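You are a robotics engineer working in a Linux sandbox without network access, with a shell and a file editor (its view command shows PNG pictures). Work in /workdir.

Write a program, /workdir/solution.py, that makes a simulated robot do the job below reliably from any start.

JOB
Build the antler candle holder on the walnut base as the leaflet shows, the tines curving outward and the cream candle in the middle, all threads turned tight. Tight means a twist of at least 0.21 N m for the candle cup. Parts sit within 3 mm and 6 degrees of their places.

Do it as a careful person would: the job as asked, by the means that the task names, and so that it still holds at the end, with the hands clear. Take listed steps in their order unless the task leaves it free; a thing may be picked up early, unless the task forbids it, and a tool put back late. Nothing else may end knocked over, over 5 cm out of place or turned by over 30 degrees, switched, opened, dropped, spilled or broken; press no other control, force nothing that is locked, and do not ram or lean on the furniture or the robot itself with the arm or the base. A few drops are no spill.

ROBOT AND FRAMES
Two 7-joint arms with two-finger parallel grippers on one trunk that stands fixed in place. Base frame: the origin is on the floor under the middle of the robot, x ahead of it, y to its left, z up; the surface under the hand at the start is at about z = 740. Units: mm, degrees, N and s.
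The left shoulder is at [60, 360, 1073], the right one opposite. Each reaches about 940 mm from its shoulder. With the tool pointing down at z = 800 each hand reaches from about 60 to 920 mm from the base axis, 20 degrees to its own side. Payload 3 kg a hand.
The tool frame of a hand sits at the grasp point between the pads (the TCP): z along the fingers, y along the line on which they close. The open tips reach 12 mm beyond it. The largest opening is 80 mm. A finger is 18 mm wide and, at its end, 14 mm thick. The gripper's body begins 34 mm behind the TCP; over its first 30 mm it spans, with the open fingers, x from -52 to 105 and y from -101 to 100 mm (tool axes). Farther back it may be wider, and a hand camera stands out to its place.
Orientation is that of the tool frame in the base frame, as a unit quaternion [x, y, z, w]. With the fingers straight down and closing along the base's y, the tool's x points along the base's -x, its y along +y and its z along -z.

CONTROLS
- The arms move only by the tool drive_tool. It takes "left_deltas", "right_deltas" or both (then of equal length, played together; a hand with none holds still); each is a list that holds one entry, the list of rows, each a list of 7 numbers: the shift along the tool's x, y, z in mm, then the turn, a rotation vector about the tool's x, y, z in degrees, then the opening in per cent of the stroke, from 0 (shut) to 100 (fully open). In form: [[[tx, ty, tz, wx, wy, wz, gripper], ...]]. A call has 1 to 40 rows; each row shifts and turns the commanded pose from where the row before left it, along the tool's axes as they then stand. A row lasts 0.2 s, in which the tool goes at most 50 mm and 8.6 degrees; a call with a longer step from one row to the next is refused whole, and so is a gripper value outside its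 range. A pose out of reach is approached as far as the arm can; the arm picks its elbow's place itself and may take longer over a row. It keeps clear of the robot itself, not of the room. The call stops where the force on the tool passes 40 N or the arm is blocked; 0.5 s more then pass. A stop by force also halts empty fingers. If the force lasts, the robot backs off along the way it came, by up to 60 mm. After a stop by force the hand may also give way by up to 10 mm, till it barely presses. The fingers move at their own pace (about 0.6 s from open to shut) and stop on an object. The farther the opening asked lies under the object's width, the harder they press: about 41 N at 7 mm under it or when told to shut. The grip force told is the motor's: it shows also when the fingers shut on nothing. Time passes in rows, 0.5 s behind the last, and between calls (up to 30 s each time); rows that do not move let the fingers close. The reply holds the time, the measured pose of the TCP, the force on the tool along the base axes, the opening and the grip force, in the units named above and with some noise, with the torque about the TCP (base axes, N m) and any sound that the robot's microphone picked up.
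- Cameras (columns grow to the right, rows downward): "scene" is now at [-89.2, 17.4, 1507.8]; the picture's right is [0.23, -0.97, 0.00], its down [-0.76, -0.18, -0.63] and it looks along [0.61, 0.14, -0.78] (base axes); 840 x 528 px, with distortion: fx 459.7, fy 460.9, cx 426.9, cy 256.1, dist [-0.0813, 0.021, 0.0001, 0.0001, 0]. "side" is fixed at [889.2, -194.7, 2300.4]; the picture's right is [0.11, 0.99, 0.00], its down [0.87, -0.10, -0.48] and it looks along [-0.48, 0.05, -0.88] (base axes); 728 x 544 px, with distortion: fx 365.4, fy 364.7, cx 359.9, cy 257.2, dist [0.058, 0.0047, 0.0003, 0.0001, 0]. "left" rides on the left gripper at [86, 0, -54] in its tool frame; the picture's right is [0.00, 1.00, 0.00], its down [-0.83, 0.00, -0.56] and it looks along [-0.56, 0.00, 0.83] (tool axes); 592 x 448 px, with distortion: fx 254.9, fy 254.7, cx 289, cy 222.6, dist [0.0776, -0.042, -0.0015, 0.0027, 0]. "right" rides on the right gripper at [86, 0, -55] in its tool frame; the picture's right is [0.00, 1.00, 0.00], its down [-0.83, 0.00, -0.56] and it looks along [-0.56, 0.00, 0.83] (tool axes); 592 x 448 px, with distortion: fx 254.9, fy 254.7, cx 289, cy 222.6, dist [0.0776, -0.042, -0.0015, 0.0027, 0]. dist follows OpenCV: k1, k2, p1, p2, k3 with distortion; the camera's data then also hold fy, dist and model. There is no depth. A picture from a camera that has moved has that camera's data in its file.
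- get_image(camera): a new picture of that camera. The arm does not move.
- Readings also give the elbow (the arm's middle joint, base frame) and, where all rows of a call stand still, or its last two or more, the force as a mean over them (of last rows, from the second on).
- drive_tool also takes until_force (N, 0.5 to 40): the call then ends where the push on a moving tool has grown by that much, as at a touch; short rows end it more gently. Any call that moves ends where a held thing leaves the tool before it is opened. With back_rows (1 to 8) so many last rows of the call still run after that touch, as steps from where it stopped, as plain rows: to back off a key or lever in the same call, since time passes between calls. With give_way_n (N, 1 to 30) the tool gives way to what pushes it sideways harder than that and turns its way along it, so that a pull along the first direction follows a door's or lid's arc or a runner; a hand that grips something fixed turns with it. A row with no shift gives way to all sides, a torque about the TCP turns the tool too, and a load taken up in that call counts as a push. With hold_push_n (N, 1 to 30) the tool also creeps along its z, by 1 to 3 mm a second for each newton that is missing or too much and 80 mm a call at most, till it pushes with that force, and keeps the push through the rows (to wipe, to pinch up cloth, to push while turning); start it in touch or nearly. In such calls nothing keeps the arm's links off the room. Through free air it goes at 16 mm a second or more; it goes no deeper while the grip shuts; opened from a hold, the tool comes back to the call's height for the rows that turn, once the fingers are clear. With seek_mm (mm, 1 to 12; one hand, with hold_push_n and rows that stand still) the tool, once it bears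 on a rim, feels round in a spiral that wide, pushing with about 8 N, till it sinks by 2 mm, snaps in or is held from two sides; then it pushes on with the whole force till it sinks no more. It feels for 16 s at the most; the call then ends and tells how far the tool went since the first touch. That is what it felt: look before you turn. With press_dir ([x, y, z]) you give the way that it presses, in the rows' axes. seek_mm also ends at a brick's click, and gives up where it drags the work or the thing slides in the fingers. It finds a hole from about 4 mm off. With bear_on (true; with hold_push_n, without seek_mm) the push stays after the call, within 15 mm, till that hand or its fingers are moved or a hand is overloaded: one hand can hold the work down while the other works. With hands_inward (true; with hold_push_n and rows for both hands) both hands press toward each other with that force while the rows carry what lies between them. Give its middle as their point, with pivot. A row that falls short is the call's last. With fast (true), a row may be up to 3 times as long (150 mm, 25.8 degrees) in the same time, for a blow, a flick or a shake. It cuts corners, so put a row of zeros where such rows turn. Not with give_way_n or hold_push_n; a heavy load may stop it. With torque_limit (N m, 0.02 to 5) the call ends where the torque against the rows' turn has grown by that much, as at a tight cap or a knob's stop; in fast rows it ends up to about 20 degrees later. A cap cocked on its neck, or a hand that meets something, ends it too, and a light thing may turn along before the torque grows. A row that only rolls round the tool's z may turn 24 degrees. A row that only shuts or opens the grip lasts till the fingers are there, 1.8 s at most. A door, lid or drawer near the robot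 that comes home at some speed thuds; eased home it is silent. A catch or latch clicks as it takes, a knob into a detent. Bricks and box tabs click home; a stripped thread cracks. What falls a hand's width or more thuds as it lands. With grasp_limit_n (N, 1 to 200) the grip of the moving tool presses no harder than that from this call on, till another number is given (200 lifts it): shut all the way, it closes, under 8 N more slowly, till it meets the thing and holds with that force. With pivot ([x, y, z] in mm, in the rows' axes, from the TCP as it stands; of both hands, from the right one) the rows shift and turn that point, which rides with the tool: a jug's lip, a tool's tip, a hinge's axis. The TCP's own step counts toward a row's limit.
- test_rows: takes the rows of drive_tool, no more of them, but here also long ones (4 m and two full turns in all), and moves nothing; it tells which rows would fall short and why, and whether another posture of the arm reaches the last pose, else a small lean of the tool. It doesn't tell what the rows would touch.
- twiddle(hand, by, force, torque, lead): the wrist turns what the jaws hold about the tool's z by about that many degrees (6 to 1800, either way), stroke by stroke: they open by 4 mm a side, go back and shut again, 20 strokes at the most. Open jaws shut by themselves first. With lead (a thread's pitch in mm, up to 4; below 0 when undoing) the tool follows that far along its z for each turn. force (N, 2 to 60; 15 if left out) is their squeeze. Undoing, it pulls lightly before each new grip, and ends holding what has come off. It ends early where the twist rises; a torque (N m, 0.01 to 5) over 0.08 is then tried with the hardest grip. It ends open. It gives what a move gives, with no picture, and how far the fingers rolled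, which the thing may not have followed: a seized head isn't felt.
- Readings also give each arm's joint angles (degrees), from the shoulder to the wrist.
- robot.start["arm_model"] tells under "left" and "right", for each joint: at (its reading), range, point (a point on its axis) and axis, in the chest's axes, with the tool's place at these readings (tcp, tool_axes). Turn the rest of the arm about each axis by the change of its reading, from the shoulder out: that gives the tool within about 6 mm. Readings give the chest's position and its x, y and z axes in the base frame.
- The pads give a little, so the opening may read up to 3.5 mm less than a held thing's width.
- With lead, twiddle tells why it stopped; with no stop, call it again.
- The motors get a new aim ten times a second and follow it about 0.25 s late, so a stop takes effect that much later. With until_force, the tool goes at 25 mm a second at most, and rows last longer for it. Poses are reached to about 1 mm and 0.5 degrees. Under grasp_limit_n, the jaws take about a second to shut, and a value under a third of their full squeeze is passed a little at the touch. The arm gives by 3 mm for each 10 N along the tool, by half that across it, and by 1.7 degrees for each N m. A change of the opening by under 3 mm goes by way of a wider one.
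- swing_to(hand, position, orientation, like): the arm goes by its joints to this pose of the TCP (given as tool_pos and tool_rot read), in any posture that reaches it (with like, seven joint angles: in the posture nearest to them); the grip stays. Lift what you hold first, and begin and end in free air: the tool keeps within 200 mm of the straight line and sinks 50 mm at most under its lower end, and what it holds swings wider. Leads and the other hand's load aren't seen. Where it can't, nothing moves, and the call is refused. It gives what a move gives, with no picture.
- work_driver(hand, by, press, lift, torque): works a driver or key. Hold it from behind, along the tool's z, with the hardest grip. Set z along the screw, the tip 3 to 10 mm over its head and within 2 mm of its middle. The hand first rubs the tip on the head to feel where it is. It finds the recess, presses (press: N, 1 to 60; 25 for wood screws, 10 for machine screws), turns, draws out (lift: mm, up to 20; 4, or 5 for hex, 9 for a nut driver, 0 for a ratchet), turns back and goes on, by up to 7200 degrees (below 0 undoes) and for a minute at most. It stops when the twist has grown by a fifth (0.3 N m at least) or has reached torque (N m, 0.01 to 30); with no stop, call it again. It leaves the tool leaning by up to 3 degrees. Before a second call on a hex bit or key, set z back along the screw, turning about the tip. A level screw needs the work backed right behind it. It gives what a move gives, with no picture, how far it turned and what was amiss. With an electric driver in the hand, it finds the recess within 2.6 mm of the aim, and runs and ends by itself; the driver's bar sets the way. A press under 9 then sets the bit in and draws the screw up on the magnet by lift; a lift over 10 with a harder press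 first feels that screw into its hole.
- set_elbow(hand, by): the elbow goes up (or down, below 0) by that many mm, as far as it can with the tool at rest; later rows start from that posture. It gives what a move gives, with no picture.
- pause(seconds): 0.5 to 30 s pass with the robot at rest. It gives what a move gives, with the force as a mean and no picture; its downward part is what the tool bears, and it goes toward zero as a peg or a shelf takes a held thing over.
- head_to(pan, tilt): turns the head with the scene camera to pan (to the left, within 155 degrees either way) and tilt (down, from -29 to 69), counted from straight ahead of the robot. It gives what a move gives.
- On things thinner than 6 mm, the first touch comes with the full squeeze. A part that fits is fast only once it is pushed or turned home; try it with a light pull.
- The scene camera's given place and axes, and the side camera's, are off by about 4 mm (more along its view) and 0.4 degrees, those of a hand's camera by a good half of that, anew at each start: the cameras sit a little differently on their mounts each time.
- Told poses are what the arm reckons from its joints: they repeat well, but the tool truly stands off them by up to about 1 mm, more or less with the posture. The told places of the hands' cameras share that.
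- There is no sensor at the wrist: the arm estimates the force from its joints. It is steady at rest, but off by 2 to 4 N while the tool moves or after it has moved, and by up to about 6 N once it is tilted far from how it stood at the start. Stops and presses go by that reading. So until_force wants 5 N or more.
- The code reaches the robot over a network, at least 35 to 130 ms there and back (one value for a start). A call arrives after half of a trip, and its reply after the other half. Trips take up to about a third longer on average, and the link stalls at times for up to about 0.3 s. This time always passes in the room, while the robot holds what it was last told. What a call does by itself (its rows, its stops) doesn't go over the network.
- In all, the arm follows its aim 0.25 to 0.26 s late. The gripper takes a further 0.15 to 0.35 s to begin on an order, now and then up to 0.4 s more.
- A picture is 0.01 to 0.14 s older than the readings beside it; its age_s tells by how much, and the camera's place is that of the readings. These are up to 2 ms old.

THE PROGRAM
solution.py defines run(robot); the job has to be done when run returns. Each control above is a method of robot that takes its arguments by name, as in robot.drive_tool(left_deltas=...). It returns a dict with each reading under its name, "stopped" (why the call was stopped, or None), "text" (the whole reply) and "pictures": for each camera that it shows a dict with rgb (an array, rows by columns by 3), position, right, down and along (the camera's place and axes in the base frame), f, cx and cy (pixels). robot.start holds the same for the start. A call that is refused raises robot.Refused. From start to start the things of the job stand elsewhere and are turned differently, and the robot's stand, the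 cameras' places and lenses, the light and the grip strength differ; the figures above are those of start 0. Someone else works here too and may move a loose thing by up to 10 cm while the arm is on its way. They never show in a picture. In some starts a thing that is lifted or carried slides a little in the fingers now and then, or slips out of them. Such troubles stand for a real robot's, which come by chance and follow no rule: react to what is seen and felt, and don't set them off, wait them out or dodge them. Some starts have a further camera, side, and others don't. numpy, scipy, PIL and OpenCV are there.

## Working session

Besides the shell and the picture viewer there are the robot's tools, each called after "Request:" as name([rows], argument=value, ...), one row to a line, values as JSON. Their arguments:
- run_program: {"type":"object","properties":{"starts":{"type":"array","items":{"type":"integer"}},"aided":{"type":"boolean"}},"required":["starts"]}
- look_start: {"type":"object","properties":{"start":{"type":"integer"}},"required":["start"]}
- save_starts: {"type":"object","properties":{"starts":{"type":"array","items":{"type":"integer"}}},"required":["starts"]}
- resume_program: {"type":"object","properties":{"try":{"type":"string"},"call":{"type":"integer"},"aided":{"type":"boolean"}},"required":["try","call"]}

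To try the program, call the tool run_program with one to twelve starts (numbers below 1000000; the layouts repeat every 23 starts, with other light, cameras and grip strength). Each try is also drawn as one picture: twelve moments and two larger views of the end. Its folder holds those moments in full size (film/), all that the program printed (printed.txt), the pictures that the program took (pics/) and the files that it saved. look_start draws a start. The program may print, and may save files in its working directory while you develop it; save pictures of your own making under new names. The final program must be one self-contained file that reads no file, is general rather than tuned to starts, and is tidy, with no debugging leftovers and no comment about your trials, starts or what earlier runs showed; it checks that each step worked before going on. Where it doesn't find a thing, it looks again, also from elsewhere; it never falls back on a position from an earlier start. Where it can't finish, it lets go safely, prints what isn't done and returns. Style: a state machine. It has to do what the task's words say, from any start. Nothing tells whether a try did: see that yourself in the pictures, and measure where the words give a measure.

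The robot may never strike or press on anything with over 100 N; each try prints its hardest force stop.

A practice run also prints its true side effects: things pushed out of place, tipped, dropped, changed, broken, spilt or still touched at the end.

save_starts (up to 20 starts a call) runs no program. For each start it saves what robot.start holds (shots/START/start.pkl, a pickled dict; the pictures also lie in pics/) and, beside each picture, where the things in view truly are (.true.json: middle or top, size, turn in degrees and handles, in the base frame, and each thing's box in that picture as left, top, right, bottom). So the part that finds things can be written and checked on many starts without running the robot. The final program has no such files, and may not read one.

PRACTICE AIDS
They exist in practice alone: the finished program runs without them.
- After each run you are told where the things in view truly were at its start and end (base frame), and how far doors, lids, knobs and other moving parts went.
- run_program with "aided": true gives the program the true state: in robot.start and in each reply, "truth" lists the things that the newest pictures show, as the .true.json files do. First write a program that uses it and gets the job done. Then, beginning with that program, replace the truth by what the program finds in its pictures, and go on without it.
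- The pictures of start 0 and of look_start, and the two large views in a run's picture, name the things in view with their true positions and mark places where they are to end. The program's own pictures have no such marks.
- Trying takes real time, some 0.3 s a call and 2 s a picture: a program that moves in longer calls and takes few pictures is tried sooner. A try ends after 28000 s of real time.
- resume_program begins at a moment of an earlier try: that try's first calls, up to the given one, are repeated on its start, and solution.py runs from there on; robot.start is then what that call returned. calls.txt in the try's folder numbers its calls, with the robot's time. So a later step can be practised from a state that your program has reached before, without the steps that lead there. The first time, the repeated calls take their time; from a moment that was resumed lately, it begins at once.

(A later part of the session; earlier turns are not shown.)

```bash
cd /workdir/dev; cat src/c_vision.py src/d_arm.py
```

```text
# ----------------------------------------------------------------------------- pictures

CAMERA_MOUNT = np.array([[0, -0.8267, -0.5627, 85.65], [1, 0, 0, 0],
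                         [0, -0.5627, 0.8267, -54.7], [0, 0, 0, 1]])
FINGER = [np.vstack([box((-9, 9), (0, 14.2), (-7, 8.4)), box((-4, 4), (0, 14.2), (12,))]),
          np.vstack([box((-9, 9), (8, 15.5), (-7,)), box((-9, 9), (17, 26.5), (-23,))]),
          box((-10, 10), (12, 26.5), (-34, -23))]
PALM = box((-18, 18), (-100, 100), (-40, -35))
# Edges of a finger that its camera sees: two ends and the way to the brighter side.
FINGER_EDGES = [((9, 9.2, -5), (9, 9.2, 1), Y), ((9, 9.2, 1), (9, 9.2, 6.5), Y),
                ((9, 14.2, -5), (9, 14.2, 6.5), -Y),
                ((9, 1, 8.9), (9, 7.5, 8.9), Z), ((-9, 1.5, -5.7), (-9, 7, -5.7), -Z)]
# Ranges of log(R/G) and log(B/G), counted from the colour of the table.
COLOURS = {"table": ((-0.2, 0.07), (-0.25, 0.1)), "bone": ((0.1, 0.32), (-0.48, 0.13)),
           "cream": ((0.1, 0.26), (-0.2, 0.1)), "wood": ((0.24, 0.6), (-0.42, 0.12)),
           "brass": ((0.12, 2.0), (-4, -0.45)), "red": ((0.6, 4), (-0.42, 0.5))}
EDGE_WEIGHTS = np.array([3.0, 1.0, 0.7])


class View:
    """A picture without lens distortion, with its camera's pose (x right, y down, z ahead)."""

    def __init__(self, picture):
        self.pose = np.eye(4)
        self.pose[:3] = np.stack([picture[k] for k in ("right", "down", "along", "position")], 1)
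        self.lens = np.array([[picture["f"], 0, picture["cx"]],
                              [0, picture.get("fy", picture["f"]), picture["cy"]], [0, 0, 1.0]])
        rgb = np.asarray(picture["rgb"], np.float32)
        maps = cv2.initUndistortRectifyMap(self.lens, np.array(picture.get("dist", [0.0] * 5)),
                                           None, self.lens, rgb.shape[1::-1], cv2.CV_32FC1)
        self.rgb = cv2.remap(rgb, *maps, cv2.INTER_CUBIC, borderMode=cv2.BORDER_REPLICATE)
        self.open = cv2.remap(np.ones(rgb.shape[:2], np.uint8), *maps, cv2.INTER_NEAREST)
        red, green, blue = np.log(cv2.GaussianBlur(self.rgb, (0, 0), 0.7).clip(0) + 4).T
        self.tone = np.ascontiguousarray(np.array([red - green, blue - green, green]).T)
        self.colours = {}
        self.tool = self.opening = None

    def project(self, points):
        seen = apply(inv(self.pose), points)
        return (seen / np.maximum(seen[..., 2:], 1.0)) @ self.lens[:2].T

    @staticmethod
    def read(image, pixels):
        """The image's values at any array of pixels; nought outside it."""
        flat = np.clip(pixels, -99, 9999).reshape(-1, 2).astype(np.float32)
        rows = np.pad(flat, ((0, 512 - len(flat) % 512), (0, 0))).reshape(-1, 512, 2)
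        values = cv2.remap(image, rows, None, cv2.INTER_LINEAR).reshape(-1, *image.shape[2:])
        return values[:len(flat)].reshape(pixels.shape[:-1] + image.shape[2:])

    def colour(self, name):
        """How well each pixel matches a colour, from 0 to 1."""
        if name not in self.colours:
            (a0, a1), (b0, b1) = COLOURS[name]
            a, b = self.tone[..., 0], self.tone[..., 1]
            inside = np.minimum.reduce([a - a0, a1 - a, (b - b0) / 2, (b1 - b) / 2])
            self.colours[name] = np.clip(0.5 + inside / 0.06, 0, 1)
        return self.colours[name]

    def bare_table(self):
        """The mask of the open table, without the patches that are seen through hollow things."""
        untinted = cv2.GaussianBlur(self.tone[..., 0] + self.tone[..., 1] / 2, (0, 0), 1.0) < 0.095
        labels, _ = ndimage.label((self.colour("table") * self.open > 0.6) & untinted)
        return ((labels > 0) & (np.bincount(labels.ravel())[labels] > 1800)).astype(np.uint8)

    def shows_table(self, points):
        return self.read(self.bare_table, self.project(points)) > 0

    def open_past(self, pieces):
        """The mask of the pixels that these convex bodies do not cover."""
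        covered = np.zeros_like(self.open)
        for corners in pieces:
            hull = cv2.convexHull(np.clip(self.project(corners), -9999, 9999).astype(np.float32))
            cv2.fillConvexPoly(covered, np.round(hull).astype(np.int32), 1)
        return self.open & ~cv2.dilate(covered, np.ones((5, 5), np.uint8))

    def open_to(self, point, things):
        """The mask of the pixels not covered by those things that are nearer than a point."""
        eye = origin(self.pose)
        return self.open_past([piece for thing in things
                               if norm(thing.heart - point) < 200 + thing.kind.radius
                               for piece in thing.pieces_before(point, eye)])


def hand_pieces(opening):
    return [PALM] + [(piece + opening / 2 * Y) * (1, side, 1) for piece in FINGER for side in (1, -1)]


def mount_error(views, opening):
    """How far a hand's camera sits off its nominal mount, judged by where it sees the fingers."""
    view, light = views[0], np.mean([v.rgb.mean(2) for v in views], 0)
    light = cv2.GaussianBlur(np.sqrt(light.clip(0)), (0, 0), 0.7)
    points, brighter = [], []
    for (a, b, way), side in itertools.product(FINGER_EDGES, (1, -1)):
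        points.extend((np.linspace(a, b, 6) + opening / 2 * Y) * (1, side, 1))
        brighter.extend([way * (1, side, 1)] * 6)
    tool = view.pose @ inv(CAMERA_MOUNT)
    best = np.zeros(3)
    for step, count, across in ((0.8, 12, 0.9), (0.25, 6, 0.5), (0.06, 6, 0.5)):
        tries = best + box(*[step * np.arange(-count, count + 1)] * 3)
        bright, dark = (view.read(light, view.project(apply(
            tool, np.add(points, np.multiply(brighter, s)) - tries[:, None]))) for s in (across, -across))
        best = tries[np.argmax((bright - dark).mean(1))]
    return best


# ----------------------------------------------------------------------------- fitting

def outline(thing, view, step=2.5):
    """Points on a thing's silhouette: yields (colour, points, outward normals in the picture)."""
    hulls = []
    for (colour, _), corners in zip(thing.kind.pieces, thing.pieces):
        pixels = view.project(corners)
        order = cv2.convexHull(pixels.astype(np.float32), returnPoints=False).ravel()
        order = np.r_[order, order[0]]
        sides = np.diff(pixels[order], axis=0)
        normals = unit(sides)[:, ::-1] * (1, -1)
        hulls.append((colour, corners[order], np.r_[0, np.cumsum(norm(sides, axis=1))], normals,
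                      np.sum(normals * pixels[order[1:]], 1)))
    for colour, corners, way, normals, _ in hulls:
        count = int(np.clip(way[-1] / step, 4, 150))
        at = np.interp((np.arange(count) + 0.5) / count * way[-1], way, np.arange(len(way)))
        side = np.minimum(at.astype(int), len(normals) - 1)
        points = corners[side] + (at - side)[:, None] * (corners[side + 1] - corners[side])
        beyond = view.project(points) + 0.7 * normals[side]
        free = np.all([(beyond @ n.T > d).any(1) for c, _, _, n, d in hulls if c == colour], 0)
        free &= (points - origin(thing.pose)) @ thing.axis > thing.sunk
        yield colour, points[free], normals[side][free]


def mark_lines(thing, view):
    """Points on the marks that face the camera, in the form that outline gives."""
    for centre, radius in thing.kind.marks:
        if unit(origin(view.pose) - apply(thing.pose, centre)) @ thing.axis > 0.25:
            points = apply(thing.pose, ring(radius, 0) + centre)
            pixels = view.project(points)
            along = unit(np.roll(pixels, -1, 0) - np.roll(pixels, 1, 0))
            yield "mark", points, along[:, ::-1] * (-1, 1)


def find_edges(thing, view, mask, reach):
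    """For each visible point of the model's lines, how far off the edge is in the picture.

    Returns the points, their normals, the offsets in pixels, how clear each edge is (0 to 1) and
    which of the points are on marks.
    """
    steps = np.arange(-reach - 2, reach + 2.01, 0.5)
    at = steps[4:-4]
    found = []
    for colour, points, normals in itertools.chain(outline(thing, view), mark_lines(thing, view)):
        line = view.project(points)[:, None] + steps[:, None] * normals[:, None]
        seen = view.read(mask, line[:, abs(steps) <= 1.5]).all(1)
        line = line[seen]
        tone = view.read(view.tone, line)
        change = tone[:, 6:-2] - tone[:, 2:-6]
        if colour == "mark":
            light = np.exp(tone[..., 2] + tone[..., 0])
            strength = 2 * (light[:, 6:-2] - light[:, 2:-6]).clip(0) / light.mean(1, keepdims=True)
        else:
            match = view.read(view.colour(colour), line)
            strength = (norm(change * EDGE_WEIGHTS, axis=2) * (0.2 + 0.8 * match[:, :-8])
                        * (1 - 0.75 * match[:, 8:]))
        peak = np.argmax(strength * (1 - 0.4 * (at / reach) ** 2), 1)
        top = strength[np.arange(len(peak)), peak]
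        crest = (strength - 0.6 * top[:, None]).clip(0) * (abs(at - at[peak, None]) < 1.6) + 1e-9
        found.append((points[seen], normals[seen], crest @ at / crest.sum(1), np.minimum(top / 0.3, 1),
                      np.full(len(top), colour == "mark")))
    return [np.concatenate(column) for column in zip(*found)]


def fit(thing, views, leeway, others=(), frame=None, reach=5.0, slack=1.5):
    """Moves a thing till its lines lie on the edges in the views; returns the share that do.

    leeway is how far it may plausibly be off along and about the axes of frame (the base's axes
    at its heart if left out). Views after the first may each be off by slack pixels or so.
    """
    frame = shift(thing.heart) if frame is None else frame
    rest = inv(frame) @ thing.pose
    masks = [view.open_to(thing.heart, [o for o in others if o is not thing]) for view in views]
    stiffness = 1 / np.maximum(np.r_[leeway, 0, 0, [slack] * (2 * len(views) - 2)], 1e-3) ** 2
    moved = np.zeros(len(stiffness))
    for span in (reach, reach, max(3.0, reach // 2), 3.0, 2.0, 2.0, 2.0):
        system, pull = np.diag(stiffness), -stiffness * moved
        agreed, marks = [], []
        centre = origin(frame) + frame[:3, :3] @ moved[:3]
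        for i, (view, mask) in enumerate(zip(views, masks)):
            slip = slice(6 + 2 * i, 8 + 2 * i)
            view.lens[:2, 2] += moved[slip]
            points, normals, offsets, clear, on_mark = find_edges(thing, view, mask, span)
            view.lens[:2, 2] -= moved[slip]
            pixels = view.project(points)
            slope = np.stack([np.sum((view.project(points + 0.1 * axis) - pixels) * normals, 1)
                              for axis in frame[:3, :3].T], 1) * 10
            rows = np.zeros((len(points), len(moved)))
            rows[:, :3], rows[:, slip] = slope, normals
            rows[:, 3:6] = np.radians(np.cross((points - centre) @ frame[:3, :3], slope))
            weight = clear / (1 + (offsets / (0.4 * span)) ** 2) ** 2
            system += rows.T * weight @ rows
            pull += rows.T @ (weight * offsets)
            agreed.extend((abs(offsets) < np.maximum(1.0, 0.7 * norm(slope, axis=1))) * clear)
            marks.extend(on_mark)
        moved += np.linalg.solve(system, pull)
        thing.pose = frame @ shift(moved[:3]) @ turn(moved[3:6]) @ rest
    share = sum(agreed) / max(len(agreed), 20)
    return min(share, np.mean(agreed, where=marks) + 0.2) if sum(marks) >= 20 else share


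def best_fit(guesses, *arguments, **options):
    """Fits several guesses of a thing, the likeliest first; returns the best (agreement, thing)."""
    return max(((fit(thing, *arguments, **options) - 0.02 * rank, thing) for rank, thing in enumerate(guesses)),
               key=lambda pair: pair[0])


def likeness(thing, views, masks, offsets=np.zeros((1, 3))):
    """For each offset, how well the colours bear out a thing's silhouette and how much is in view."""
    total = count = shown = 0
    for view, mask in zip(views, masks):
        lines = [line[1:] for line in outline(thing, view, 4.0) if line[0] == thing.kind.colour]
        points, normals = (np.concatenate(column) for column in zip(*lines))
        slide = view.project(thing.heart + offsets) - view.project(thing.heart)
        pixels = view.project(points) + slide[:, None]
        scale = view.lens[0, 0] / apply(inv(view.pose), thing.heart)[2]
        margin = normals * max(2.0, 2.5 * scale, 0.05 * (thing.kind.radius - 30) * scale)
        inner, outer = pixels - margin, pixels + 1.4 * margin
        own, table = view.colour(thing.kind.colour), view.colour("table")
        seen = view.read(mask, inner) * view.read(mask, outer)
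        score = view.read(own, inner) * (1 - 0.8 * view.read(own, outer)) - view.read(table, inner)
        total, count, shown = total + (seen * score).sum(1), count + seen.sum(1), max(shown, len(points))
    return total / np.maximum(count, 0.5 * shown + 1), count / (shown + 1)


def locate(thing, views, leeway, others, radius=9.0):
    """Finds a thing again near where it was; returns the confidence, from 0 to 1."""
    masks = [view.open_to(thing.heart, others) for view in views]
    steps = np.arange(-radius, radius + 0.1, 1.5)
    offsets = box(steps, steps, (0,))
    scores, _ = likeness(thing, views, masks, offsets)
    thing.pose = shift(offsets[np.argmax(scores - 0.01 * norm(offsets, axis=1))]) @ thing.pose
    return (fit(thing, views, leeway, others) + likeness(thing, views, masks)[0][0]) / 2


def best_views(point, views, others, count=4):
    """The nearest views in which a point is not hidden."""
    showing = (view for view in sorted(views, key=lambda v: norm(origin(v.pose) - point))
               if view.read(view.open, view.project(point))
               and view.read(view.open_to(point, others), view.project(point)))
    return list(itertools.islice(showing, count))


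def search(rests, views, places, allowed, others, leeway):
    """Looks for a part in any of its resting poses at the allowed places of a grid.

    Returns (confidence, thing) for each likely spot, the best first.
    """
    kind = rests[0].kind
    hearts = places * (1, 1, 0) + rests[0].heart[2] * Z
    seen, own, table = np.sum([[view.read(view.open * share, pixels) for share in
                                (np.float32(1), view.colour(kind.colour), view.colour("table"))]
                               for view in views for pixels in [view.project(hearts)]], 0)
    seeds = allowed & (own > 0.4 * seen) & (table < 0.25 * seen)
    if kind.colour == "wood":
        seeds = (ndimage.uniform_filter(seeds * 1.0, 33) > 0.4) & ndimage.minimum_filter(table < 0.4 * seen, 27)
    labels, count = ndimage.label(ndimage.uniform_filter(seeds * 1.0, 3) > 0.7)
    found = []
    for label in range(1, count + 1):
        spots = hearts[labels == label]
        centre = spots[np.argmin(norm(spots - spots.mean(0), axis=1))]
        near = best_views(centre, views, others)
        if len(spots) < 3 or not near:
            continue
        masks = [view.open_to(centre, others) for view in near]
        offsets = spots - centre
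        if len(spots) > 400:
< truncated lines 276-373 >
...nd its camera."""

    def __init__(self, robot, name):
        self.robot, self.name, self.reading = robot, name, robot.start
        self.model = model = robot.start["arm_model"][name]
        self.chest = shift(robot.start["chest position"])
        self.shoulder = apply(self.chest, model["point"][1])
        self.roll_sign = np.sign(np.dot(model["axis"][6], model["tool_axes"][2]))
        self.roll_range = np.sort(self.roll_sign * np.array(model["range"][6]))
        self.aim = self.pose
        self.opening = OPEN
        self.held = None
        self.held_width = 0.0
        self.camera_offsets = []
        self.mount, self.table_tone = CAMERA_MOUNT, np.zeros(2)

    @property
    def pose(self):
        pose = shift(self.reading[self.name + "_tool_pos"])
        pose[:3, :3] = Rotation.from_quat(self.reading[self.name + "_tool_rot"]).as_matrix()
        return pose

    @property
    def width(self):
        return self.reading[self.name + "_gripper_width"]

    @property
    def joints(self):
        return np.array(self.reading[self.name + "_joint angles"])

    @property
    def roll(self):
        return self.roll_sign * self.joints[6]

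    @property
    def load(self):
        """The held part in the base frame; held has it in the tool frame."""
        return self.held.moved(self.pose)

    def forward(self, joints):
        """The tool's pose and the places of the elbow and the wrist at some joint angles."""
        model, motion, places = self.model, self.chest, []
        for change, point, axis in zip(joints - model["at"], model["point"], np.array(model["axis"])):
            places.append(apply(motion, point))
            motion = motion @ about(point, turn(change * axis))
        tool = shift(model["tcp"])
        tool[:3, :3] = np.transpose(model["tool_axes"])
        return motion @ tool, places[3], places[4]

    def joints_for(self, pose, elbow_limit, from_here=False):
        """Joint angles for a pose: near the present ones, or with the elbow up and right of a limit."""
        _, bend, roll, limbs = self.posture(pose)
        low, high = np.transpose(self.model["range"])
        pan = heading(limbs[4] - self.shoulder) * self.model["axis"][0][2]
        seed = self.joints if from_here else [pan, 30, 0, 100, 0, bend, self.roll_sign * roll]

        def misses(joints):
            tool, elbow, wrist = self.forward(joints)
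            unwanted = joints - seed if from_here else np.r_[
                joints[2], wrist - limbs[4], 10 * max(0, elbow[1] - elbow_limit),
                10 * (joints - joints.clip(low + 12, high - 12))]
            return np.r_[((tool - pose)[:3] * (200, 200, 200, 1)).ravel(), 0.01 * unwanted]

        return least_squares(misses, seed, ftol=1e-4).x

    def posture(self, pose):
        """Estimates the arm's stretch, its wrist's bend and roll, and the centres of LIMB_RADII."""
        axis, ahead = pose[:3, 2], unit(origin(pose) - self.shoulder)
        leftward = unit(np.cross(Z, ahead))
        upward, inward = np.cross(axis, leftward), -np.sign(self.shoulder[1])
        knuckle = origin(pose) - WRIST_BACK * axis
        for _ in range(3):
            rise = ahead @ upward
            aside = ahead + (np.hypot(rise, 0.38) - rise) * upward + 0.11 * inward * leftward
            aside = unit(aside - (aside @ axis) * axis)
            wrist = knuckle - WRIST_ASIDE * aside
            stretch, out = norm(wrist - self.shoulder), unit(wrist - self.shoulder)
            cosine = (stretch ** 2 + FOREARM ** 2 - UPPER_ARM ** 2) / (2 * stretch * FOREARM)
            dip = np.arccos(min(cosine, 1)) + np.radians(FOREARM_KINK)
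            ahead = np.cos(dip) * out - np.sin(dip) * unit(Z - out[2] * out)
        roll, middle = -heading(-aside @ pose[:3, :3]), self.roll_range.mean()
        plate = wrist + 75 * inward * np.cross(aside, axis)
        limbs = np.array([knuckle + 40 * axis, knuckle, knuckle - 38 * axis, (wrist + knuckle) / 2,
                          wrist, plate, plate - 100 * ahead, wrist - 220 * ahead])
        return stretch, heading((ahead @ axis, ahead @ aside)), middle + wrap(roll - middle), limbs

    def strain(self, pose):
        """How awkward a pose is for the arm: nought if easy, infinite if out of reach."""
        stretch, bend, roll, _ = self.posture(pose)
        spare_roll = min(roll - self.roll_range[0], self.roll_range[1] - roll)
        if not (220 < stretch < LONGEST_STRETCH and 0 < bend < 150 and spare_roll > 18):
            return np.inf
        return 0.15 * max(0, stretch - 665) + 0.25 * max(0, 28 - bend) + 0.15 * max(0, 45 - spare_roll)

    def between(self, start, goal, step=45.0, step_angle=8.3):
        """Poses that ease from one to the other, rolling the way round that the wrist allows."""
        way = origin(goal) - origin(start)
        swing = tip_over(start[:3, 2], goal[:3, 2])
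        change = self.posture(goal)[2] - self.posture(start)[2]
        roll = change + wrap(turn_of(inv(swing @ start) @ goal)[2] - change)
        rows = max(norm(way) / step, np.hypot(roll, norm(turn_of(swing))) / step_angle)
        count = int(np.ceil(rows)) + (3 if rows > 0.1 else 1)
        from_end = np.minimum(np.arange(count), np.arange(count)[::-1]) + 0.5
        pace = np.sin(np.minimum(from_end / 3, 1) * np.pi / 2) ** 2
        return [shift(s * way) @ about(origin(start), turn(s * turn_of(swing))) @ start @ turn(s * roll * Z)
                for s in np.cumsum(pace) / pace.sum()]

    def row(self, step=np.eye(4)):
        return [float(v) for v in (*origin(step), *turn_of(step), 100 * self.opening / OPEN)]

    def rows_through(self, path):
        poses = [self.aim]
        for goal in path:
            poses += self.between(poses[-1], goal)
        return [self.row(inv(a) @ b) for a, b in zip(poses, poses[1:])]

    def note_arrival(self, goal):
        """Keeps track of the commanded pose; tells whether the tool got to the goal."""
        miss = inv(goal) @ self.pose
        off = max(norm(origin(miss)), 1.5 * norm(turn_of(miss)))
        share = 1.0 if off > 1.8 else 0.3
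        self.aim = goal @ shift(share * origin(miss)) @ turn(share * turn_of(miss))
        return off < 6

    def check_hold(self):
        if self.held and self.width < 0.5 * self.held_width:
            name, self.held = self.held.kind.name, None
            raise Setback(f"the {name} slipped out of the fingers")

    def go(self, *path):
        go_together({self: path})

    def swing(self, goal, joints):
        """Goes to a pose by the joints, ending in a given posture."""
        self.reading = self.robot.swing_to(
            hand=self.name, position=origin(goal).tolist(), like=joints.tolist(),
            orientation=Rotation.from_matrix(goal[:3, :3]).as_quat().tolist())
        arrived = self.note_arrival(goal)
        self.check_hold()
        if self.reading["stopped"] or not arrived:
            raise Setback(self.reading["stopped"] or "an arm fell short of its goal")

    def settle(self, goal):
        """Goes to a pose and then takes out what is left of the error."""
        self.go(goal)
        miss = origin(goal) - origin(self.pose)
        if norm(miss[:2]) > 0.45:
            self.go(shift(0.6 * miss) @ self.aim)

    def feel(self, way, force=7.0, pace=4.0):
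        """Moves slowly along a vector till it meets something; returns how far it fell short."""
        count = int(np.ceil(norm(way) / pace))
        step = shift(way @ self.aim[:3, :3] / count)
        touched = drive({self: [self.row(step)] * count}, until_force=force)
        gone = (origin(self.pose) - origin(self.aim)) @ unit(way)
        self.aim = shift(gone * unit(way) if touched else way) @ self.aim
        self.check_hold()
        return norm(way) - gone

    def press(self, force):
        """Pushes along the tool with a force, which stays on after it."""
        drive({self: [self.row()] * 3}, hold_push_n=force)
        self.aim = self.pose

    def roll_by(self, degrees, lead=0.0, pace=24.0, **options):
        """Rolls about the tool's axis, going along it by lead for each full turn."""
        count = int(np.ceil(abs(degrees) / pace))
        step = shift(lead * degrees / 360 / count * Z) @ turn(0.9999 * degrees / count * Z)
        stopped = drive({self: [self.row(step)] * count}, **options)
        self.aim = self.pose
        return stopped

    def tighten(self, torque):
        """Grips hard, bears down, turns on slowly and lets go; tells whether the twist got this high."""
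        opening = self.opening
        self.jaws(0.0, grasp_limit_n=200)
        self.press(6.0)
        stopped = self.roll_by(16, pace=1.0, torque_limit=torque)
        self.jaws(opening)
        return "torque" in (stopped or "")

    def jaws(self, opening, **options):
        self.opening = opening
        drive({self: [self.row()]}, **options)

    def grip(self, thing, width):
        """Shuts the jaws on a thing of some width and checks that they stopped on it."""
        wide = self.opening
        self.jaws(0.0, grasp_limit_n=200)
        if not 0.7 * width - 2 < self.width < wide - 2:
            raise Setback(f"the jaws shut to {self.width:.0f} mm, not on the {thing.kind.name}")
        self.held, self.held_width = Thing(thing.kind, inv(self.pose) @ thing.pose), width

    def let_go(self, opening):
        self.held = None
        self.jaws(opening)

    def snapshot(self):
        """A picture of the hand's camera, with the pose of the tool that it was taken at."""
        view = View(self.robot.get_image(camera=self.name)["pictures"][self.name])
        tool = view.pose @ inv(CAMERA_MOUNT)
        self.camera_offsets.append(origin(tool) - origin(self.pose))
        view.tool = shift(-np.median(self.camera_offsets, 0)) @ tool
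        view.opening = self.width
        return view

    def calibrate(self, snapshots):
        """Learns where the camera sits and how it sees the table from snapshots with open jaws."""
        self.mount = shift(mount_error(snapshots, OPEN)) @ CAMERA_MOUNT
        self.table_tone = table_tone(snapshots)

    def develop(self, view):
        """Applies the calibration to a snapshot and masks the fingers."""
        view.pose = view.tool @ self.mount
        view.tone[..., :2] -= self.table_tone
        pieces = hand_pieces(view.opening)
        if self.held:
            pieces = [np.maximum(piece, (2, -np.inf, -np.inf)) for piece in pieces]
        view.open = view.open_past([apply(view.tool, piece) for piece in pieces])
        return view

    def look(self):
        return self.develop(self.snapshot())


class Obstacles:
    """What one arm has to keep clear of: points, the table and the walls at its left and back."""

    def __init__(self, arm, points, back, side):
        self.arm, self.points, self.walls = arm, points, np.array([back, side])
        self.tree = cKDTree(points, balanced_tree=False)
        self.elbow_limit = side - ELBOW_ROOM

    def gap(self, pose, opening, carrying=False):
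        """The room left round the hand and forearm at a pose, up to 20 mm."""
        corners = apply(pose, hand_corners(round(opening)))
        if corners[:, 2].min() < TABLE + 0.9 or corners[-8 * len(BODY_BOXES):, 2].min() < TABLE + 3:
            return 0.0
        limbs = self.arm.posture(pose)[3]
        limb_room = np.minimum((self.walls - limbs[:, :2]).min(1),
                               self.tree.query(limbs, distance_upper_bound=95)[0])
        gap = min((self.walls - corners[:, :2]).min(), (limb_room - LIMB_RADII).min(), 20.0)
        if gap <= 0:
            return 0.0
        boxes = hand_boxes(opening)
        if carrying and self.arm.held:
            cloud = self.arm.held.cloud
            boxes = np.vstack([boxes, [[cloud.min(0), cloud.max(0)]]])
            corners = np.vstack([corners, apply(pose, cloud)])
        near = self.points
        for axis in (2, 1, 0):
            low, high = corners[:, axis].min() - gap, corners[:, axis].max() + gap
            near = near[(near[:, axis] > low) & (near[:, axis] < high)]
        return gap_to(boxes, pose, near, gap)

    def cost(self, stations):
        """The cost of passing through stations, each a pose and an opening; infinite if it can't."""
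        strain, gap = 0.0, 12.0
        for pose, opening in stations:
            strain = max(strain, self.arm.strain(pose))
            if strain == np.inf or (gap := min(gap, self.gap(pose, opening))) < 1.5:
                return np.inf
        return strain + 0.12 * (12 - gap) ** 2

    def straight_is_free(self, start, goal, room):
        poses = self.arm.between(start, goal, 25.0, 12.0)[1:-1]
        return all(self.gap(pose, self.arm.opening, True) >= room for pose in poses)

    def swing_is_free(self, start, goal):
        """Whether the arm can go from some joint angles straight to others."""
        arm = self.arm
        way = [arm.forward(joints) for joints in np.linspace(start, goal, int(norm(goal - start) / 6) + 4)]
        widest = max(self.elbow_limit + 25, way[0][1][1] + 1)
        lowest = min(way[0][0][2, 3], way[-1][0][2, 3]) - 40
        return all(elbow[1] < widest and tool[2, 3] > lowest and self.gap(tool, arm.opening, True) >= 16
                   for tool, elbow, _ in way)

    def route(self, goal):
        """The lowest free way to a goal: straight out to one pose, by the joints to another, straight in.

        Returns the two poses and the joint angles at the second.
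        """
        arm, start = self.arm, self.arm.aim
        backs = [0 * X, -70 * Y, -80 * X, -120 * Y, -110 * X - 70 * Y, -170 * X, -200 * X - 110 * Y]

        def doors(pose, height):
            room = min(12.0, self.gap(pose, arm.opening, True) - 1)
            tries = (shift(back + max(0, height - pose[2, 3]) * Z) @ pose for back in backs)
            free = (door for door in tries if self.gap(door, arm.opening, True) >= 18
                    and arm.posture(door)[0] < LONGEST_STRETCH and self.straight_is_free(pose, door, room))
            return [(door, arm.joints_for(door, self.elbow_limit, pose is start)) for door in itertools.islice(free, 4)]

        level = max(start[2, 3], goal[2, 3])
        for height in (TABLE, *(level + np.array([-60, 0, 30, 60, 100, 140, 190, 250]))):
            for (out, first), (into, last) in itertools.product(doors(start, height), doors(goal, height)):
                if self.swing_is_free(first, last):
                    return out, into, last
        raise Setback(f"the {arm.name} arm has no free way")


def cheapest(options, extra, patience=80):
    """Of (cost, option) pairs, one that costs little with extra(option) added, and that cost."""
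    best, least = None, np.inf
    for cost, option in sorted(options, key=lambda pair: pair[0]):
        patience -= best is not None
        if cost + 1 >= least or (patience < 0 and cost + 6 >= least):
            break
        total = cost + extra(option)
        if total < least:
            best, least = option, total
    return best, least
```

```bash
cd /workdir/dev; cat src/e_world.py
```

```text
# ----------------------------------------------------------------------------- the table

KIT = {BASE: 1, RACK: 1, RED: 2, CREAM: 1, PAN: 3, CUP: 3, SLEEVE: 3, CROWN: 1, TINE: 4}
CELL = 2.5
WALL_GAP = 12.0
LEAFLET_LEAN, LEAFLET_HEIGHT = 155.0, 270.0
CANDLE_DEPTH = 21.0
UPRIGHT = np.eye(4)
FLAT_LEEWAY, FREE_LEEWAY = (4, 4, 0.1, 0, 0, 8), (6, 6, 8, 25, 25, 15)


def usual_rests(kind):
    """The ways a part is mostly found: (poses, leeway, the kind it is on or None for the table)."""
    rack_top, yaws = TABLE + RACK.height, range(0, 360, 15)
    if kind is TINE:
        yield laid(TINE, tine_lying(1), yaws) + laid(TINE, tine_lying(-1), yaws), FLAT_LEEWAY, None
        yield laid(TINE, UPRIGHT, yaws, rack_top - PEG_LENGTH, 0), FLAT_LEEWAY, RACK
        return
    if kind in (RED, CREAM):
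        yield laid(kind, UPRIGHT, [0], rack_top - CANDLE_DEPTH, CANDLE_DEPTH), FLAT_LEEWAY, RACK
    yield laid(kind, UPRIGHT, range(0, 180, 4) if kind in (BASE, RACK) else [0]), FLAT_LEEWAY, None


def fallen_rests(kind):
    """The usual ways, and those in which a part lies on the table after a fall."""
    yield from usual_rests(kind)
    if kind in (SLEEVE, CUP, RED, CREAM):
        yield laid(kind, turn(90 * X), range(0, 360, 15)), FLAT_LEEWAY, None
    if kind in (CROWN, PAN, CUP):
        yield laid(kind, turn(180 * X), [0]), FLAT_LEEWAY, None


def odd_rests(kind):
    """All ways, with those in which a part leans on something or lies on it."""
    yield from fallen_rests(kind)
    if kind is TINE:
        tilts = [turn(pitch * X) @ tine_lying(side) for pitch in (-45, -20, 0, 20, 45) for side in (1, -1)]
    else:
        tilts = [turn(pitch * X) for pitch in ((0, 30, 60) if kind in (PAN, CROWN) else (0, 65, 90, 115))]
    rests = [rest for tilt in tilts for rest in laid(kind, tilt, range(0, 360, 20))]
    for height in (8, 22, 36, 50):
        yield [rest.moved(shift((TABLE + height - rest.heart[2]) * Z)) for rest in rests], FREE_LEEWAY, None


def leaflet(front, back, sides):
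    """A leaflet on its stand, as a wedge."""
    corners = np.vstack([box((front, back), sides, (0, 8)),
                         box((front + LEAFLET_LEAN, back), sides, (LEAFLET_HEIGHT,))])
    return Thing(Kind("leaflet", [("paper", corners)], corners.mean(0), spacing=7.0), shift(TABLE * Z))


def height_cloud(places, heights):
    """Points on the top and the flanks of a height map."""
    lowest_beside = ndimage.minimum_filter(heights, 3)
    layers = [places[heights > 0] + np.outer(heights[heights > 0], Z)]
    for level in np.arange(6, heights.max(), 8.0):
        layers.append(places[(heights > level + 6) & (lowest_beside < level - 5)] + level * Z)
    return np.vstack(layers)


class World:
    """What is known of the table and of everything on it."""

    def __init__(self):
        self.standing = []
        self.built = []
        self.leaflets = []
        self.clutter = np.zeros((0, 3))
        self.places = self.green = self.usable = None
        self.back = self.edge = 0.0
        self.lengthwise = Y

    def of_kind(self, kind):
        return [thing for thing in self.standing if thing.kind is kind]

    @property
    def base(self):
        if not self.of_kind(BASE):
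            raise Setback("the base is not to be seen")
        return self.of_kind(BASE)[0]

    @property
    def things(self):
        """Everything in the base frame; built holds the mounted parts in the walnut base's."""
        mounted = [part.moved(base.pose) for base in self.of_kind(BASE) for part in self.built]
        return self.standing + mounted + self.leaflets

    def besides(self, thing):
        return [other for other in self.things if other is not thing]

    def missing(self, kind):
        return KIT[kind] - sum(thing.kind is kind for thing in self.standing + self.built)

    def chart(self, views):
        """Finds the table's limits and the leaflets that lean at its back."""
        places = grid(np.arange(220, 1180, CELL), np.arange(-620, 900, CELL), TABLE)
        green = np.any([view.shows_table(places) for view in views], 0)
        x, y = places[..., 0], places[..., 1]
        self.edge = y[0, green[x[:, 0] < 800].mean(0) > 0.25].max()
        near, self.back = x[green.sum(1) > 30, 0][[0, -1]]
        on_table = (x > near) & (x < self.back - 10) & (y < self.edge + WALL_GAP)
        self.places, self.green, self.usable = places, green, on_table
        broad = cv2.morphologyEx((~green & (y < self.edge)).astype(np.uint8), cv2.MORPH_OPEN,
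                                 np.ones((61, 61), np.uint8)) > 0
        fronts = np.where(broad | (x > self.back - 80), 0, x).max(0)
        labels, count = ndimage.label(fronts < self.back - 120)
        self.leaflets = [leaflet(np.percentile(fronts[span], 70) - 5, self.back, y[0, span][[0, -1]] + (-4, 4))
                         for span in (labels == label for label in range(1, count + 1))]

    def footprint(self, things, margin):
        """The cells of the table under these things and within a margin of them."""
        under = np.zeros(self.green.shape, np.uint8)
        for piece in (piece for thing in things for piece in thing.pieces):
            cells = np.round((piece - self.places[0, 0])[:, 1::-1] / CELL).astype(np.int32)
            cv2.fillConvexPoly(under, cv2.convexHull(cells), 1)
        return cv2.distanceTransform(1 - under, cv2.DIST_L2, 3) <= margin / CELL

    def forget_moved(self, views):
        """Drops the things that the views show to be gone from their places."""
        gone = []
        for thing in self.standing:
            others = self.besides(thing)
            near = [view for view in best_views(thing.heart, views, others)
                    if norm(origin(view.pose) - thing.heart) < 2 * (view.pose[2, 3] - TABLE)]
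            if near:
                score, shown = likeness(thing, near, [view.open_to(thing.heart, others) for view in near],
                                        box((-3, 0, 3), (-3, 0, 3), (0,)))
                if shown.min() > 0.5 and score.max() < 0.2:
                    gone.append(thing)
        self.standing = [thing for thing in self.standing if thing not in gone]

    def suspects(self, kind, views, ways, near=None):
        """Where the views may show a part that is not known yet: (confidence, thing), the best first."""
        found = []
        for rests, leeway, support in ways(kind):
            allowed = self.footprint(self.of_kind(support), 0) if support else self.usable
            bearers = (BASE, RACK) if leeway is FREE_LEEWAY else (support,)
            allowed = allowed & ~self.footprint([t for t in self.things if t.kind not in bearers], 0)
            if near is not None:
                allowed &= norm((self.places - near)[..., :2], axis=2) < 70
            found += [(confidence - 0.08 * (leeway is FREE_LEEWAY), thing) for confidence, thing
                      in search(rests, views, self.places, allowed, self.things, leeway)]
        return sorted(found, key=lambda find: -find[0])

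    def is_new(self, thing):
        return all(thing.overlap(other) < 0.45 for other in self.things)

    def find_missing(self, views, ways, kinds=KIT, near=None):
        """Searches the views for the parts of the kit whose place is not known."""
        for kind in (kind for kind in kinds if self.missing(kind)):
            for confidence, thing in self.suspects(kind, views, ways, near):
                if confidence > 0.62 and self.missing(kind) and self.is_new(thing):
                    if kind is BASE:
                        thing.pose = thing.pose @ turn(180 * (thing.pose[:3, 0] @ self.lengthwise < 0) * Z)
                        self.lengthwise = thing.pose[:3, 0]
                    self.standing.append(thing)

    def map_clutter(self, views):
        """Takes whatever else hides the table for an obstacle, as tall as the views allow."""
        strange = self.usable & ~self.green & ~self.footprint(self.things, 8)
        strange = ndimage.binary_opening(ndimage.binary_fill_holes(strange), iterations=2)
        pieces = [piece for thing in self.things if thing not in self.leaflets for piece in thing.pieces]
        known = [view.open - view.open_past(pieces) for view in views]
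        heights = np.zeros(strange.shape)
        labels, count = ndimage.label(strange)
        breadth = 2 * CELL * ndimage.distance_transform_edt(strange)
        for blob in (labels == label for label in range(1, count + 1)):
            column, height = self.places[blob], 0.0
            while len(column) and height < 3 * breadth[blob].max() and breadth[blob].max() < 90:
                height += 10
                for view, mask in zip(views, known):
                    raised = column + height * Z
                    column = column[~view.shows_table(raised) & (view.read(mask, view.project(raised)) == 0)]
            heights[ndimage.binary_dilation(blob, iterations=2)] = height + 10 if height else LEAFLET_HEIGHT
        self.clutter = height_cloud(self.places[::3, ::3], heights[::3, ::3])

    def cloud(self, without=None):
        return np.vstack([self.clutter] + [thing.cloud for thing in self.besides(without)])

    def free_spots(self, room):
        """Places on the open table that have this much room all round, and the room they have."""
        spots = self.places[::8, ::8]
        spots = spots[ndimage.binary_erosion(self.usable[::8, ::8], iterations=4)]
        distance = cKDTree(self.cloud()[:, :2]).query(spots[:, :2])[0]
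        return list(zip(spots[distance > room], distance[distance > room]))
```

```bash
cd /workdir/dev; cat src/f_plan.py
```

```text
# ----------------------------------------------------------------------------- planning

LOOK_BACK = 55.0
TIP_CLEARANCE, PAN_FLOOR = 1.5, 4.0
LEANS = (0, 15, -15, 30, -28, 45, -42, 58)
GRIP_HEIGHTS = {CROWN: [17], SLEEVE: [25], PAN: [10], CUP: [26], RED: [60], CREAM: [60],
                TINE: [11, 24, 38, 52, -9]}
MOST_SKEW = {CROWN: 15, SLEEVE: 26, PAN: 3, CUP: 16, RED: 7, CREAM: 7, TINE: 72}
TAKE_HEIGHT, MOST_LEAN = 50.0, 58.0


@dataclass(eq=False)
class Seat:
    """Where a part ends, in the walnut base's frame, and how far it slides in to get there."""

    kind: Kind
    pose: np.ndarray
    depth: float


def leaflet_steps():
    """The leaflet's steps in order. Within a step the middle comes last, as it stands highest."""
    def on_studs(kinds, height, depth):
        return [Seat(kind, shift(stud + (height - STUDS[0, 2]) * Z), depth) for kind, stud in zip(kinds, STUDS)]

    return ([Seat(CROWN, shift(40 * Z), 73)] + on_studs([SLEEVE] * 3, 40, 47)
            + on_studs([PAN] * 3, 74, 13) + on_studs([CUP] * 3, 76.5, 10.5)
            + [Seat(TINE, shift(hole) @ turn(90 * np.sign(hole[1]) * Z), PEG_LENGTH) for hole in HOLES]
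            + on_studs([RED, RED, CREAM], 90.5, 18))


@dataclass(eq=False)
class Grasp:
    """A way to take a thing.

    hold is the tool's pose in the thing's frame, width what the jaws will read, play how much
    wider than needed they come, and short how far the TCP stays off the thing's axis.
    """

    thing: Thing
    hold: np.ndarray
    width: float
    play: float = 16.0
    short: tuple = (0.0, 0.0, 0.0)

    @property
    def back(self):
        """The way from the grasp to the pose that the hand looks and comes from."""
        _, across, ahead = (self.thing.pose @ self.hold)[:3, :3].T
        return LOOK_BACK * unit(Z - across[2] * across - 0.5 * ahead)

    def opening(self):
        own = apply(inv(self.hold), self.thing.kind.cloud) + self.short
        back = self.back @ (self.thing.pose @ self.hold)[:3, :3]
        own = np.vstack([own - share * back for share in (0, 0.1, 0.2)])
        between = own[(abs(own[:, 0]) < 11) & (own[:, 2] < 12)]
        return max(self.width, 2 * abs(between[:, 1]).max(initial=0)) + self.play

    @property
    def pose(self):
        """The tool's pose, raised as far as the fingertips need to clear the table."""
        pose = self.thing.pose @ self.hold @ shift(np.negative(self.short))
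        tips = apply(pose, hand_corners(round(self.opening))[:16 * len(FINGER_BOXES)])
        return shift(max(0, TABLE + TIP_CLEARANCE - tips[:, 2].min()) * Z) @ pose

    @property
    def stations(self):
        pose, back = self.pose, self.back
        return [(shift(share * back) @ pose, self.opening) for share in (0, 1, 0.3, 0.6)]

    def squared(self, tool):
        """The thing as it will lie once the jaws of a tool at this pose have lined it up."""
        middle, across = origin(self.thing.pose @ self.hold), tool[:3, 1]
        axis = self.thing.axis
        if self.thing.kind is TINE:
            axis = (self.thing.pose @ tine_section(origin(self.hold)[2])[0])[:3, 2]
        return self.thing.moved(shift((origin(tool) - middle) @ across * across)
                                @ about(middle, tip_over(axis, axis - axis @ across * across)))

    @property
    def flaw(self):
        """The cost of a thing that lies off the pads' middle; infinite if it can't be gripped."""
        pose = self.pose
        x, y, z = origin(inv(pose) @ self.thing.pose @ self.hold)
        if (abs(x) > 7 or abs(y) > 3 or z > 9 or self.opening > OPEN
                or gap_to(BODY_BOXES, pose, self.thing.cloud, 2.0) < 2):
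            return np.inf
        cost = 0.6 * max(0, abs(x) - 3) + 0.8 * max(0, z - 5)
        if self.thing.kind is TINE:
            ends = apply(inv(pose) @ self.thing.pose, TINE.corners)[:, 0]
            return cost if min(ends.max(), -ends.min()) > 20 * abs(self.hold[2, 1]) - 2 else np.inf
        return cost + 0.5 * max(0, angle(self.hold[:3, 2], -Z) - MOST_LEAN)


@dataclass(eq=False)
class Drag(Grasp):
    """A way to slide a thing over the table with the shut fingertips, through some offsets."""

    offsets: tuple = ()
    opening = flaw = 0.0

    @property
    def stations(self):
        pose = self.pose
        return super().stations + [(shift(offset) @ pose, 0.0) for offset in
                                   (*along(self.offsets), self.offsets[-1] + self.back)]


def along(offsets, step=15.0):
    """Points on the way from nought through some offsets."""
    return np.vstack([np.linspace(a, b, int(norm(b - a) / step) + 2)[1:]
                      for a, b in zip((np.zeros(3), *offsets), offsets)])


def sections(thing, heights=None):
    """Yields (cost, pose, width) for the cross-sections at which a thing may be gripped."""
    for rank, height in enumerate(heights or GRIP_HEIGHTS[thing.kind]):
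        section, radius = tine_section(height) if thing.kind is TINE else (shift(height * Z), thing.kind.width / 2)
        yield 0.4 * rank ** 2, thing.pose @ section, 2 * radius


def plain_grasps(thing, heights=None, leans=LEANS):
    """Yields (cost, grasp) for the ways to close level jaws squarely across a thing's axis."""
    for cost, section, width in sections(thing, heights):
        axis = section[:3, 2]
        for yaw in range(0, 360, 15) if abs(axis[2]) > 0.99 else heading(axis) + np.array([0, 180]):
            for lean, play in itertools.product(leans, (16, 8)):
                pose = shift(origin(section)) @ turn(yaw * Z) @ DOWN @ turn(lean * Y)
                yield cost + 0.1 * abs(lean) + (16 - play) / 4, Grasp(thing, inv(thing.pose) @ pose, width, play)


@functools.cache
def slanted_tools():
    """Orientations of the tool of any yaw that lean and tilt sideways as well."""
    shares = (np.arange(2500)[:, None] * (0.819173, 0.671044, 0.549700)) % 1
    return [turn(360 * a * Z) @ DOWN @ turn((60 * b - 30) * X) @ turn((108 * c - 45) * Y) for a, b, c in shares]


def cramped_grasps(thing):
    """Yields (cost, grasp) for grasps with the jaws askew or just the fingertips, for tight spots."""
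    shorts = itertools.cycle([(0, 0, 0), (0, 0, 6), (4, 0, 3), (-4, 0, 3), (0, 0, 3)])
    for cost, section, width in sections(thing):
        place = inv(thing.pose) @ shift(origin(section))
        for tool, short in zip(slanted_tools(), shorts):
            skew = np.degrees(np.arcsin(min(1, abs(tool[:3, 1] @ section[:3, 2]))))
            if skew < MOST_SKEW[thing.kind]:
                yield (cost + 3 + 10 * (1 + tool[2, 2]) + 14 * (skew / MOST_SKEW[thing.kind]) ** 2,
                       Grasp(thing, place @ tool, width, 7, short))


def drags(pan, offsets):
    """Yields (cost, drag) for the ways to pull a pan with the fingertips inside its rim."""
    for tool in slanted_tools():
        tips = apply(tool, np.vstack([FINGER[0], FINGER[0] * (1, -1, 1)]))
        tips -= tips[:, 2].min() * Z
        low = tips[tips[:, 2] < pan.kind.height - 3]
        for ahead in (14, 10, 5, 0):
            place = ahead * unit(offsets[-1]) - tips[tips[:, 2] < 2].mean(0) * (1, 1, 0)
            if (norm((low + place)[:, :2], axis=1) < 18 + 0.5 * low[:, 2]).all():
                height = PAN_FLOOR - (apply(tool, FINGER[0][0]) - tips[0])[2]
                pose = shift(origin(pan.pose) + place + height * Z) @ tool
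                yield 10 * (1 + tool[2, 2]), Drag(pan, inv(pan.pose) @ pose, 0, offsets=offsets)
                break


def tine_takes(tine):
    """Yields (cost, grasp) for the ways to take a tine from its tip, so that its peg is free."""
    section, radius = tine_section(TAKE_HEIGHT)
    for slant, spin in itertools.product((26, 16, 6), (0, 180)):
        hold = shift(origin(section)) @ turn(slant * Y) @ turn(spin * Z) @ DOWN
        yield 0.1 * (26 - slant), Grasp(tine, hold, 2 * radius + 1, 14)


def mounting_grasps(thing):
    """The grasps with which a thing can go straight to its seat."""
    if thing.axis[2] < 0.9:
        return []
    return tine_takes(thing) if thing.kind is TINE else plain_grasps(thing, leans=[0])


def offering_grasps(thing):
    """The grasps with which a lying tine can be held out to the other hand, tip first."""
    if thing.kind is not TINE or abs(thing.axis[2]) > 0.4:
        return []
    return [(cost, grasp) for cost, grasp in plain_grasps(thing, GRIP_HEIGHTS[TINE][:1], [0])
            if grasp.pose[:3, 0] @ thing.axis < 0]


def resting_lean(held):
    """The lean of the tool at which a held part comes nearest to the way it rests on the table."""
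    x, _, z = held.axis
    lean = np.degrees(np.arctan(z / x)) if held.kind is TINE else heading((-z, x))
    return np.clip(lean, -MOST_LEAN, MOST_LEAN)


def mounting_poses(seat, base, held):
    """Yields (cost, pose) for the tool's poses that put a held part in its seat."""
    for yaw in [0] if held.kind is TINE else range(0, 360, 15):
        pose = base.pose @ seat.pose @ turn(yaw * Z) @ inv(held.pose)
        yield 3 * abs(pose[:3, 0] @ base.pose[:3, 0]), pose


def drop_height(seat, held):
    """How far over its seat a part has to be let go, lest the stud meet the palm."""
    return max(0.0, seat.depth - origin(held.pose)[2] - 29)


def mounting_stations(seat, held, pose, opening):
    return [(shift(height * Z) @ pose, opening) for height in (drop_height(seat, held), seat.depth + 25)]


def overhead(x, y, yaw=0.0, height=370.0):
    """The tool's pose that puts the hand's camera over a place, looking steeply down."""
    tool = turn(yaw * Z) @ turn(15 * Y) @ DOWN
    return shift((x, y, TABLE + height) - apply(tool, origin(CAMERA_MOUNT))) @ tool


def facing(point, distance, yaw, lean):
    """The tool's pose from which the hand's camera looks straight at a point."""
    tool = turn(yaw * Z) @ DOWN @ turn(lean * Y)
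    return shift(point - apply(tool @ CAMERA_MOUNT, distance * Z)) @ tool
```

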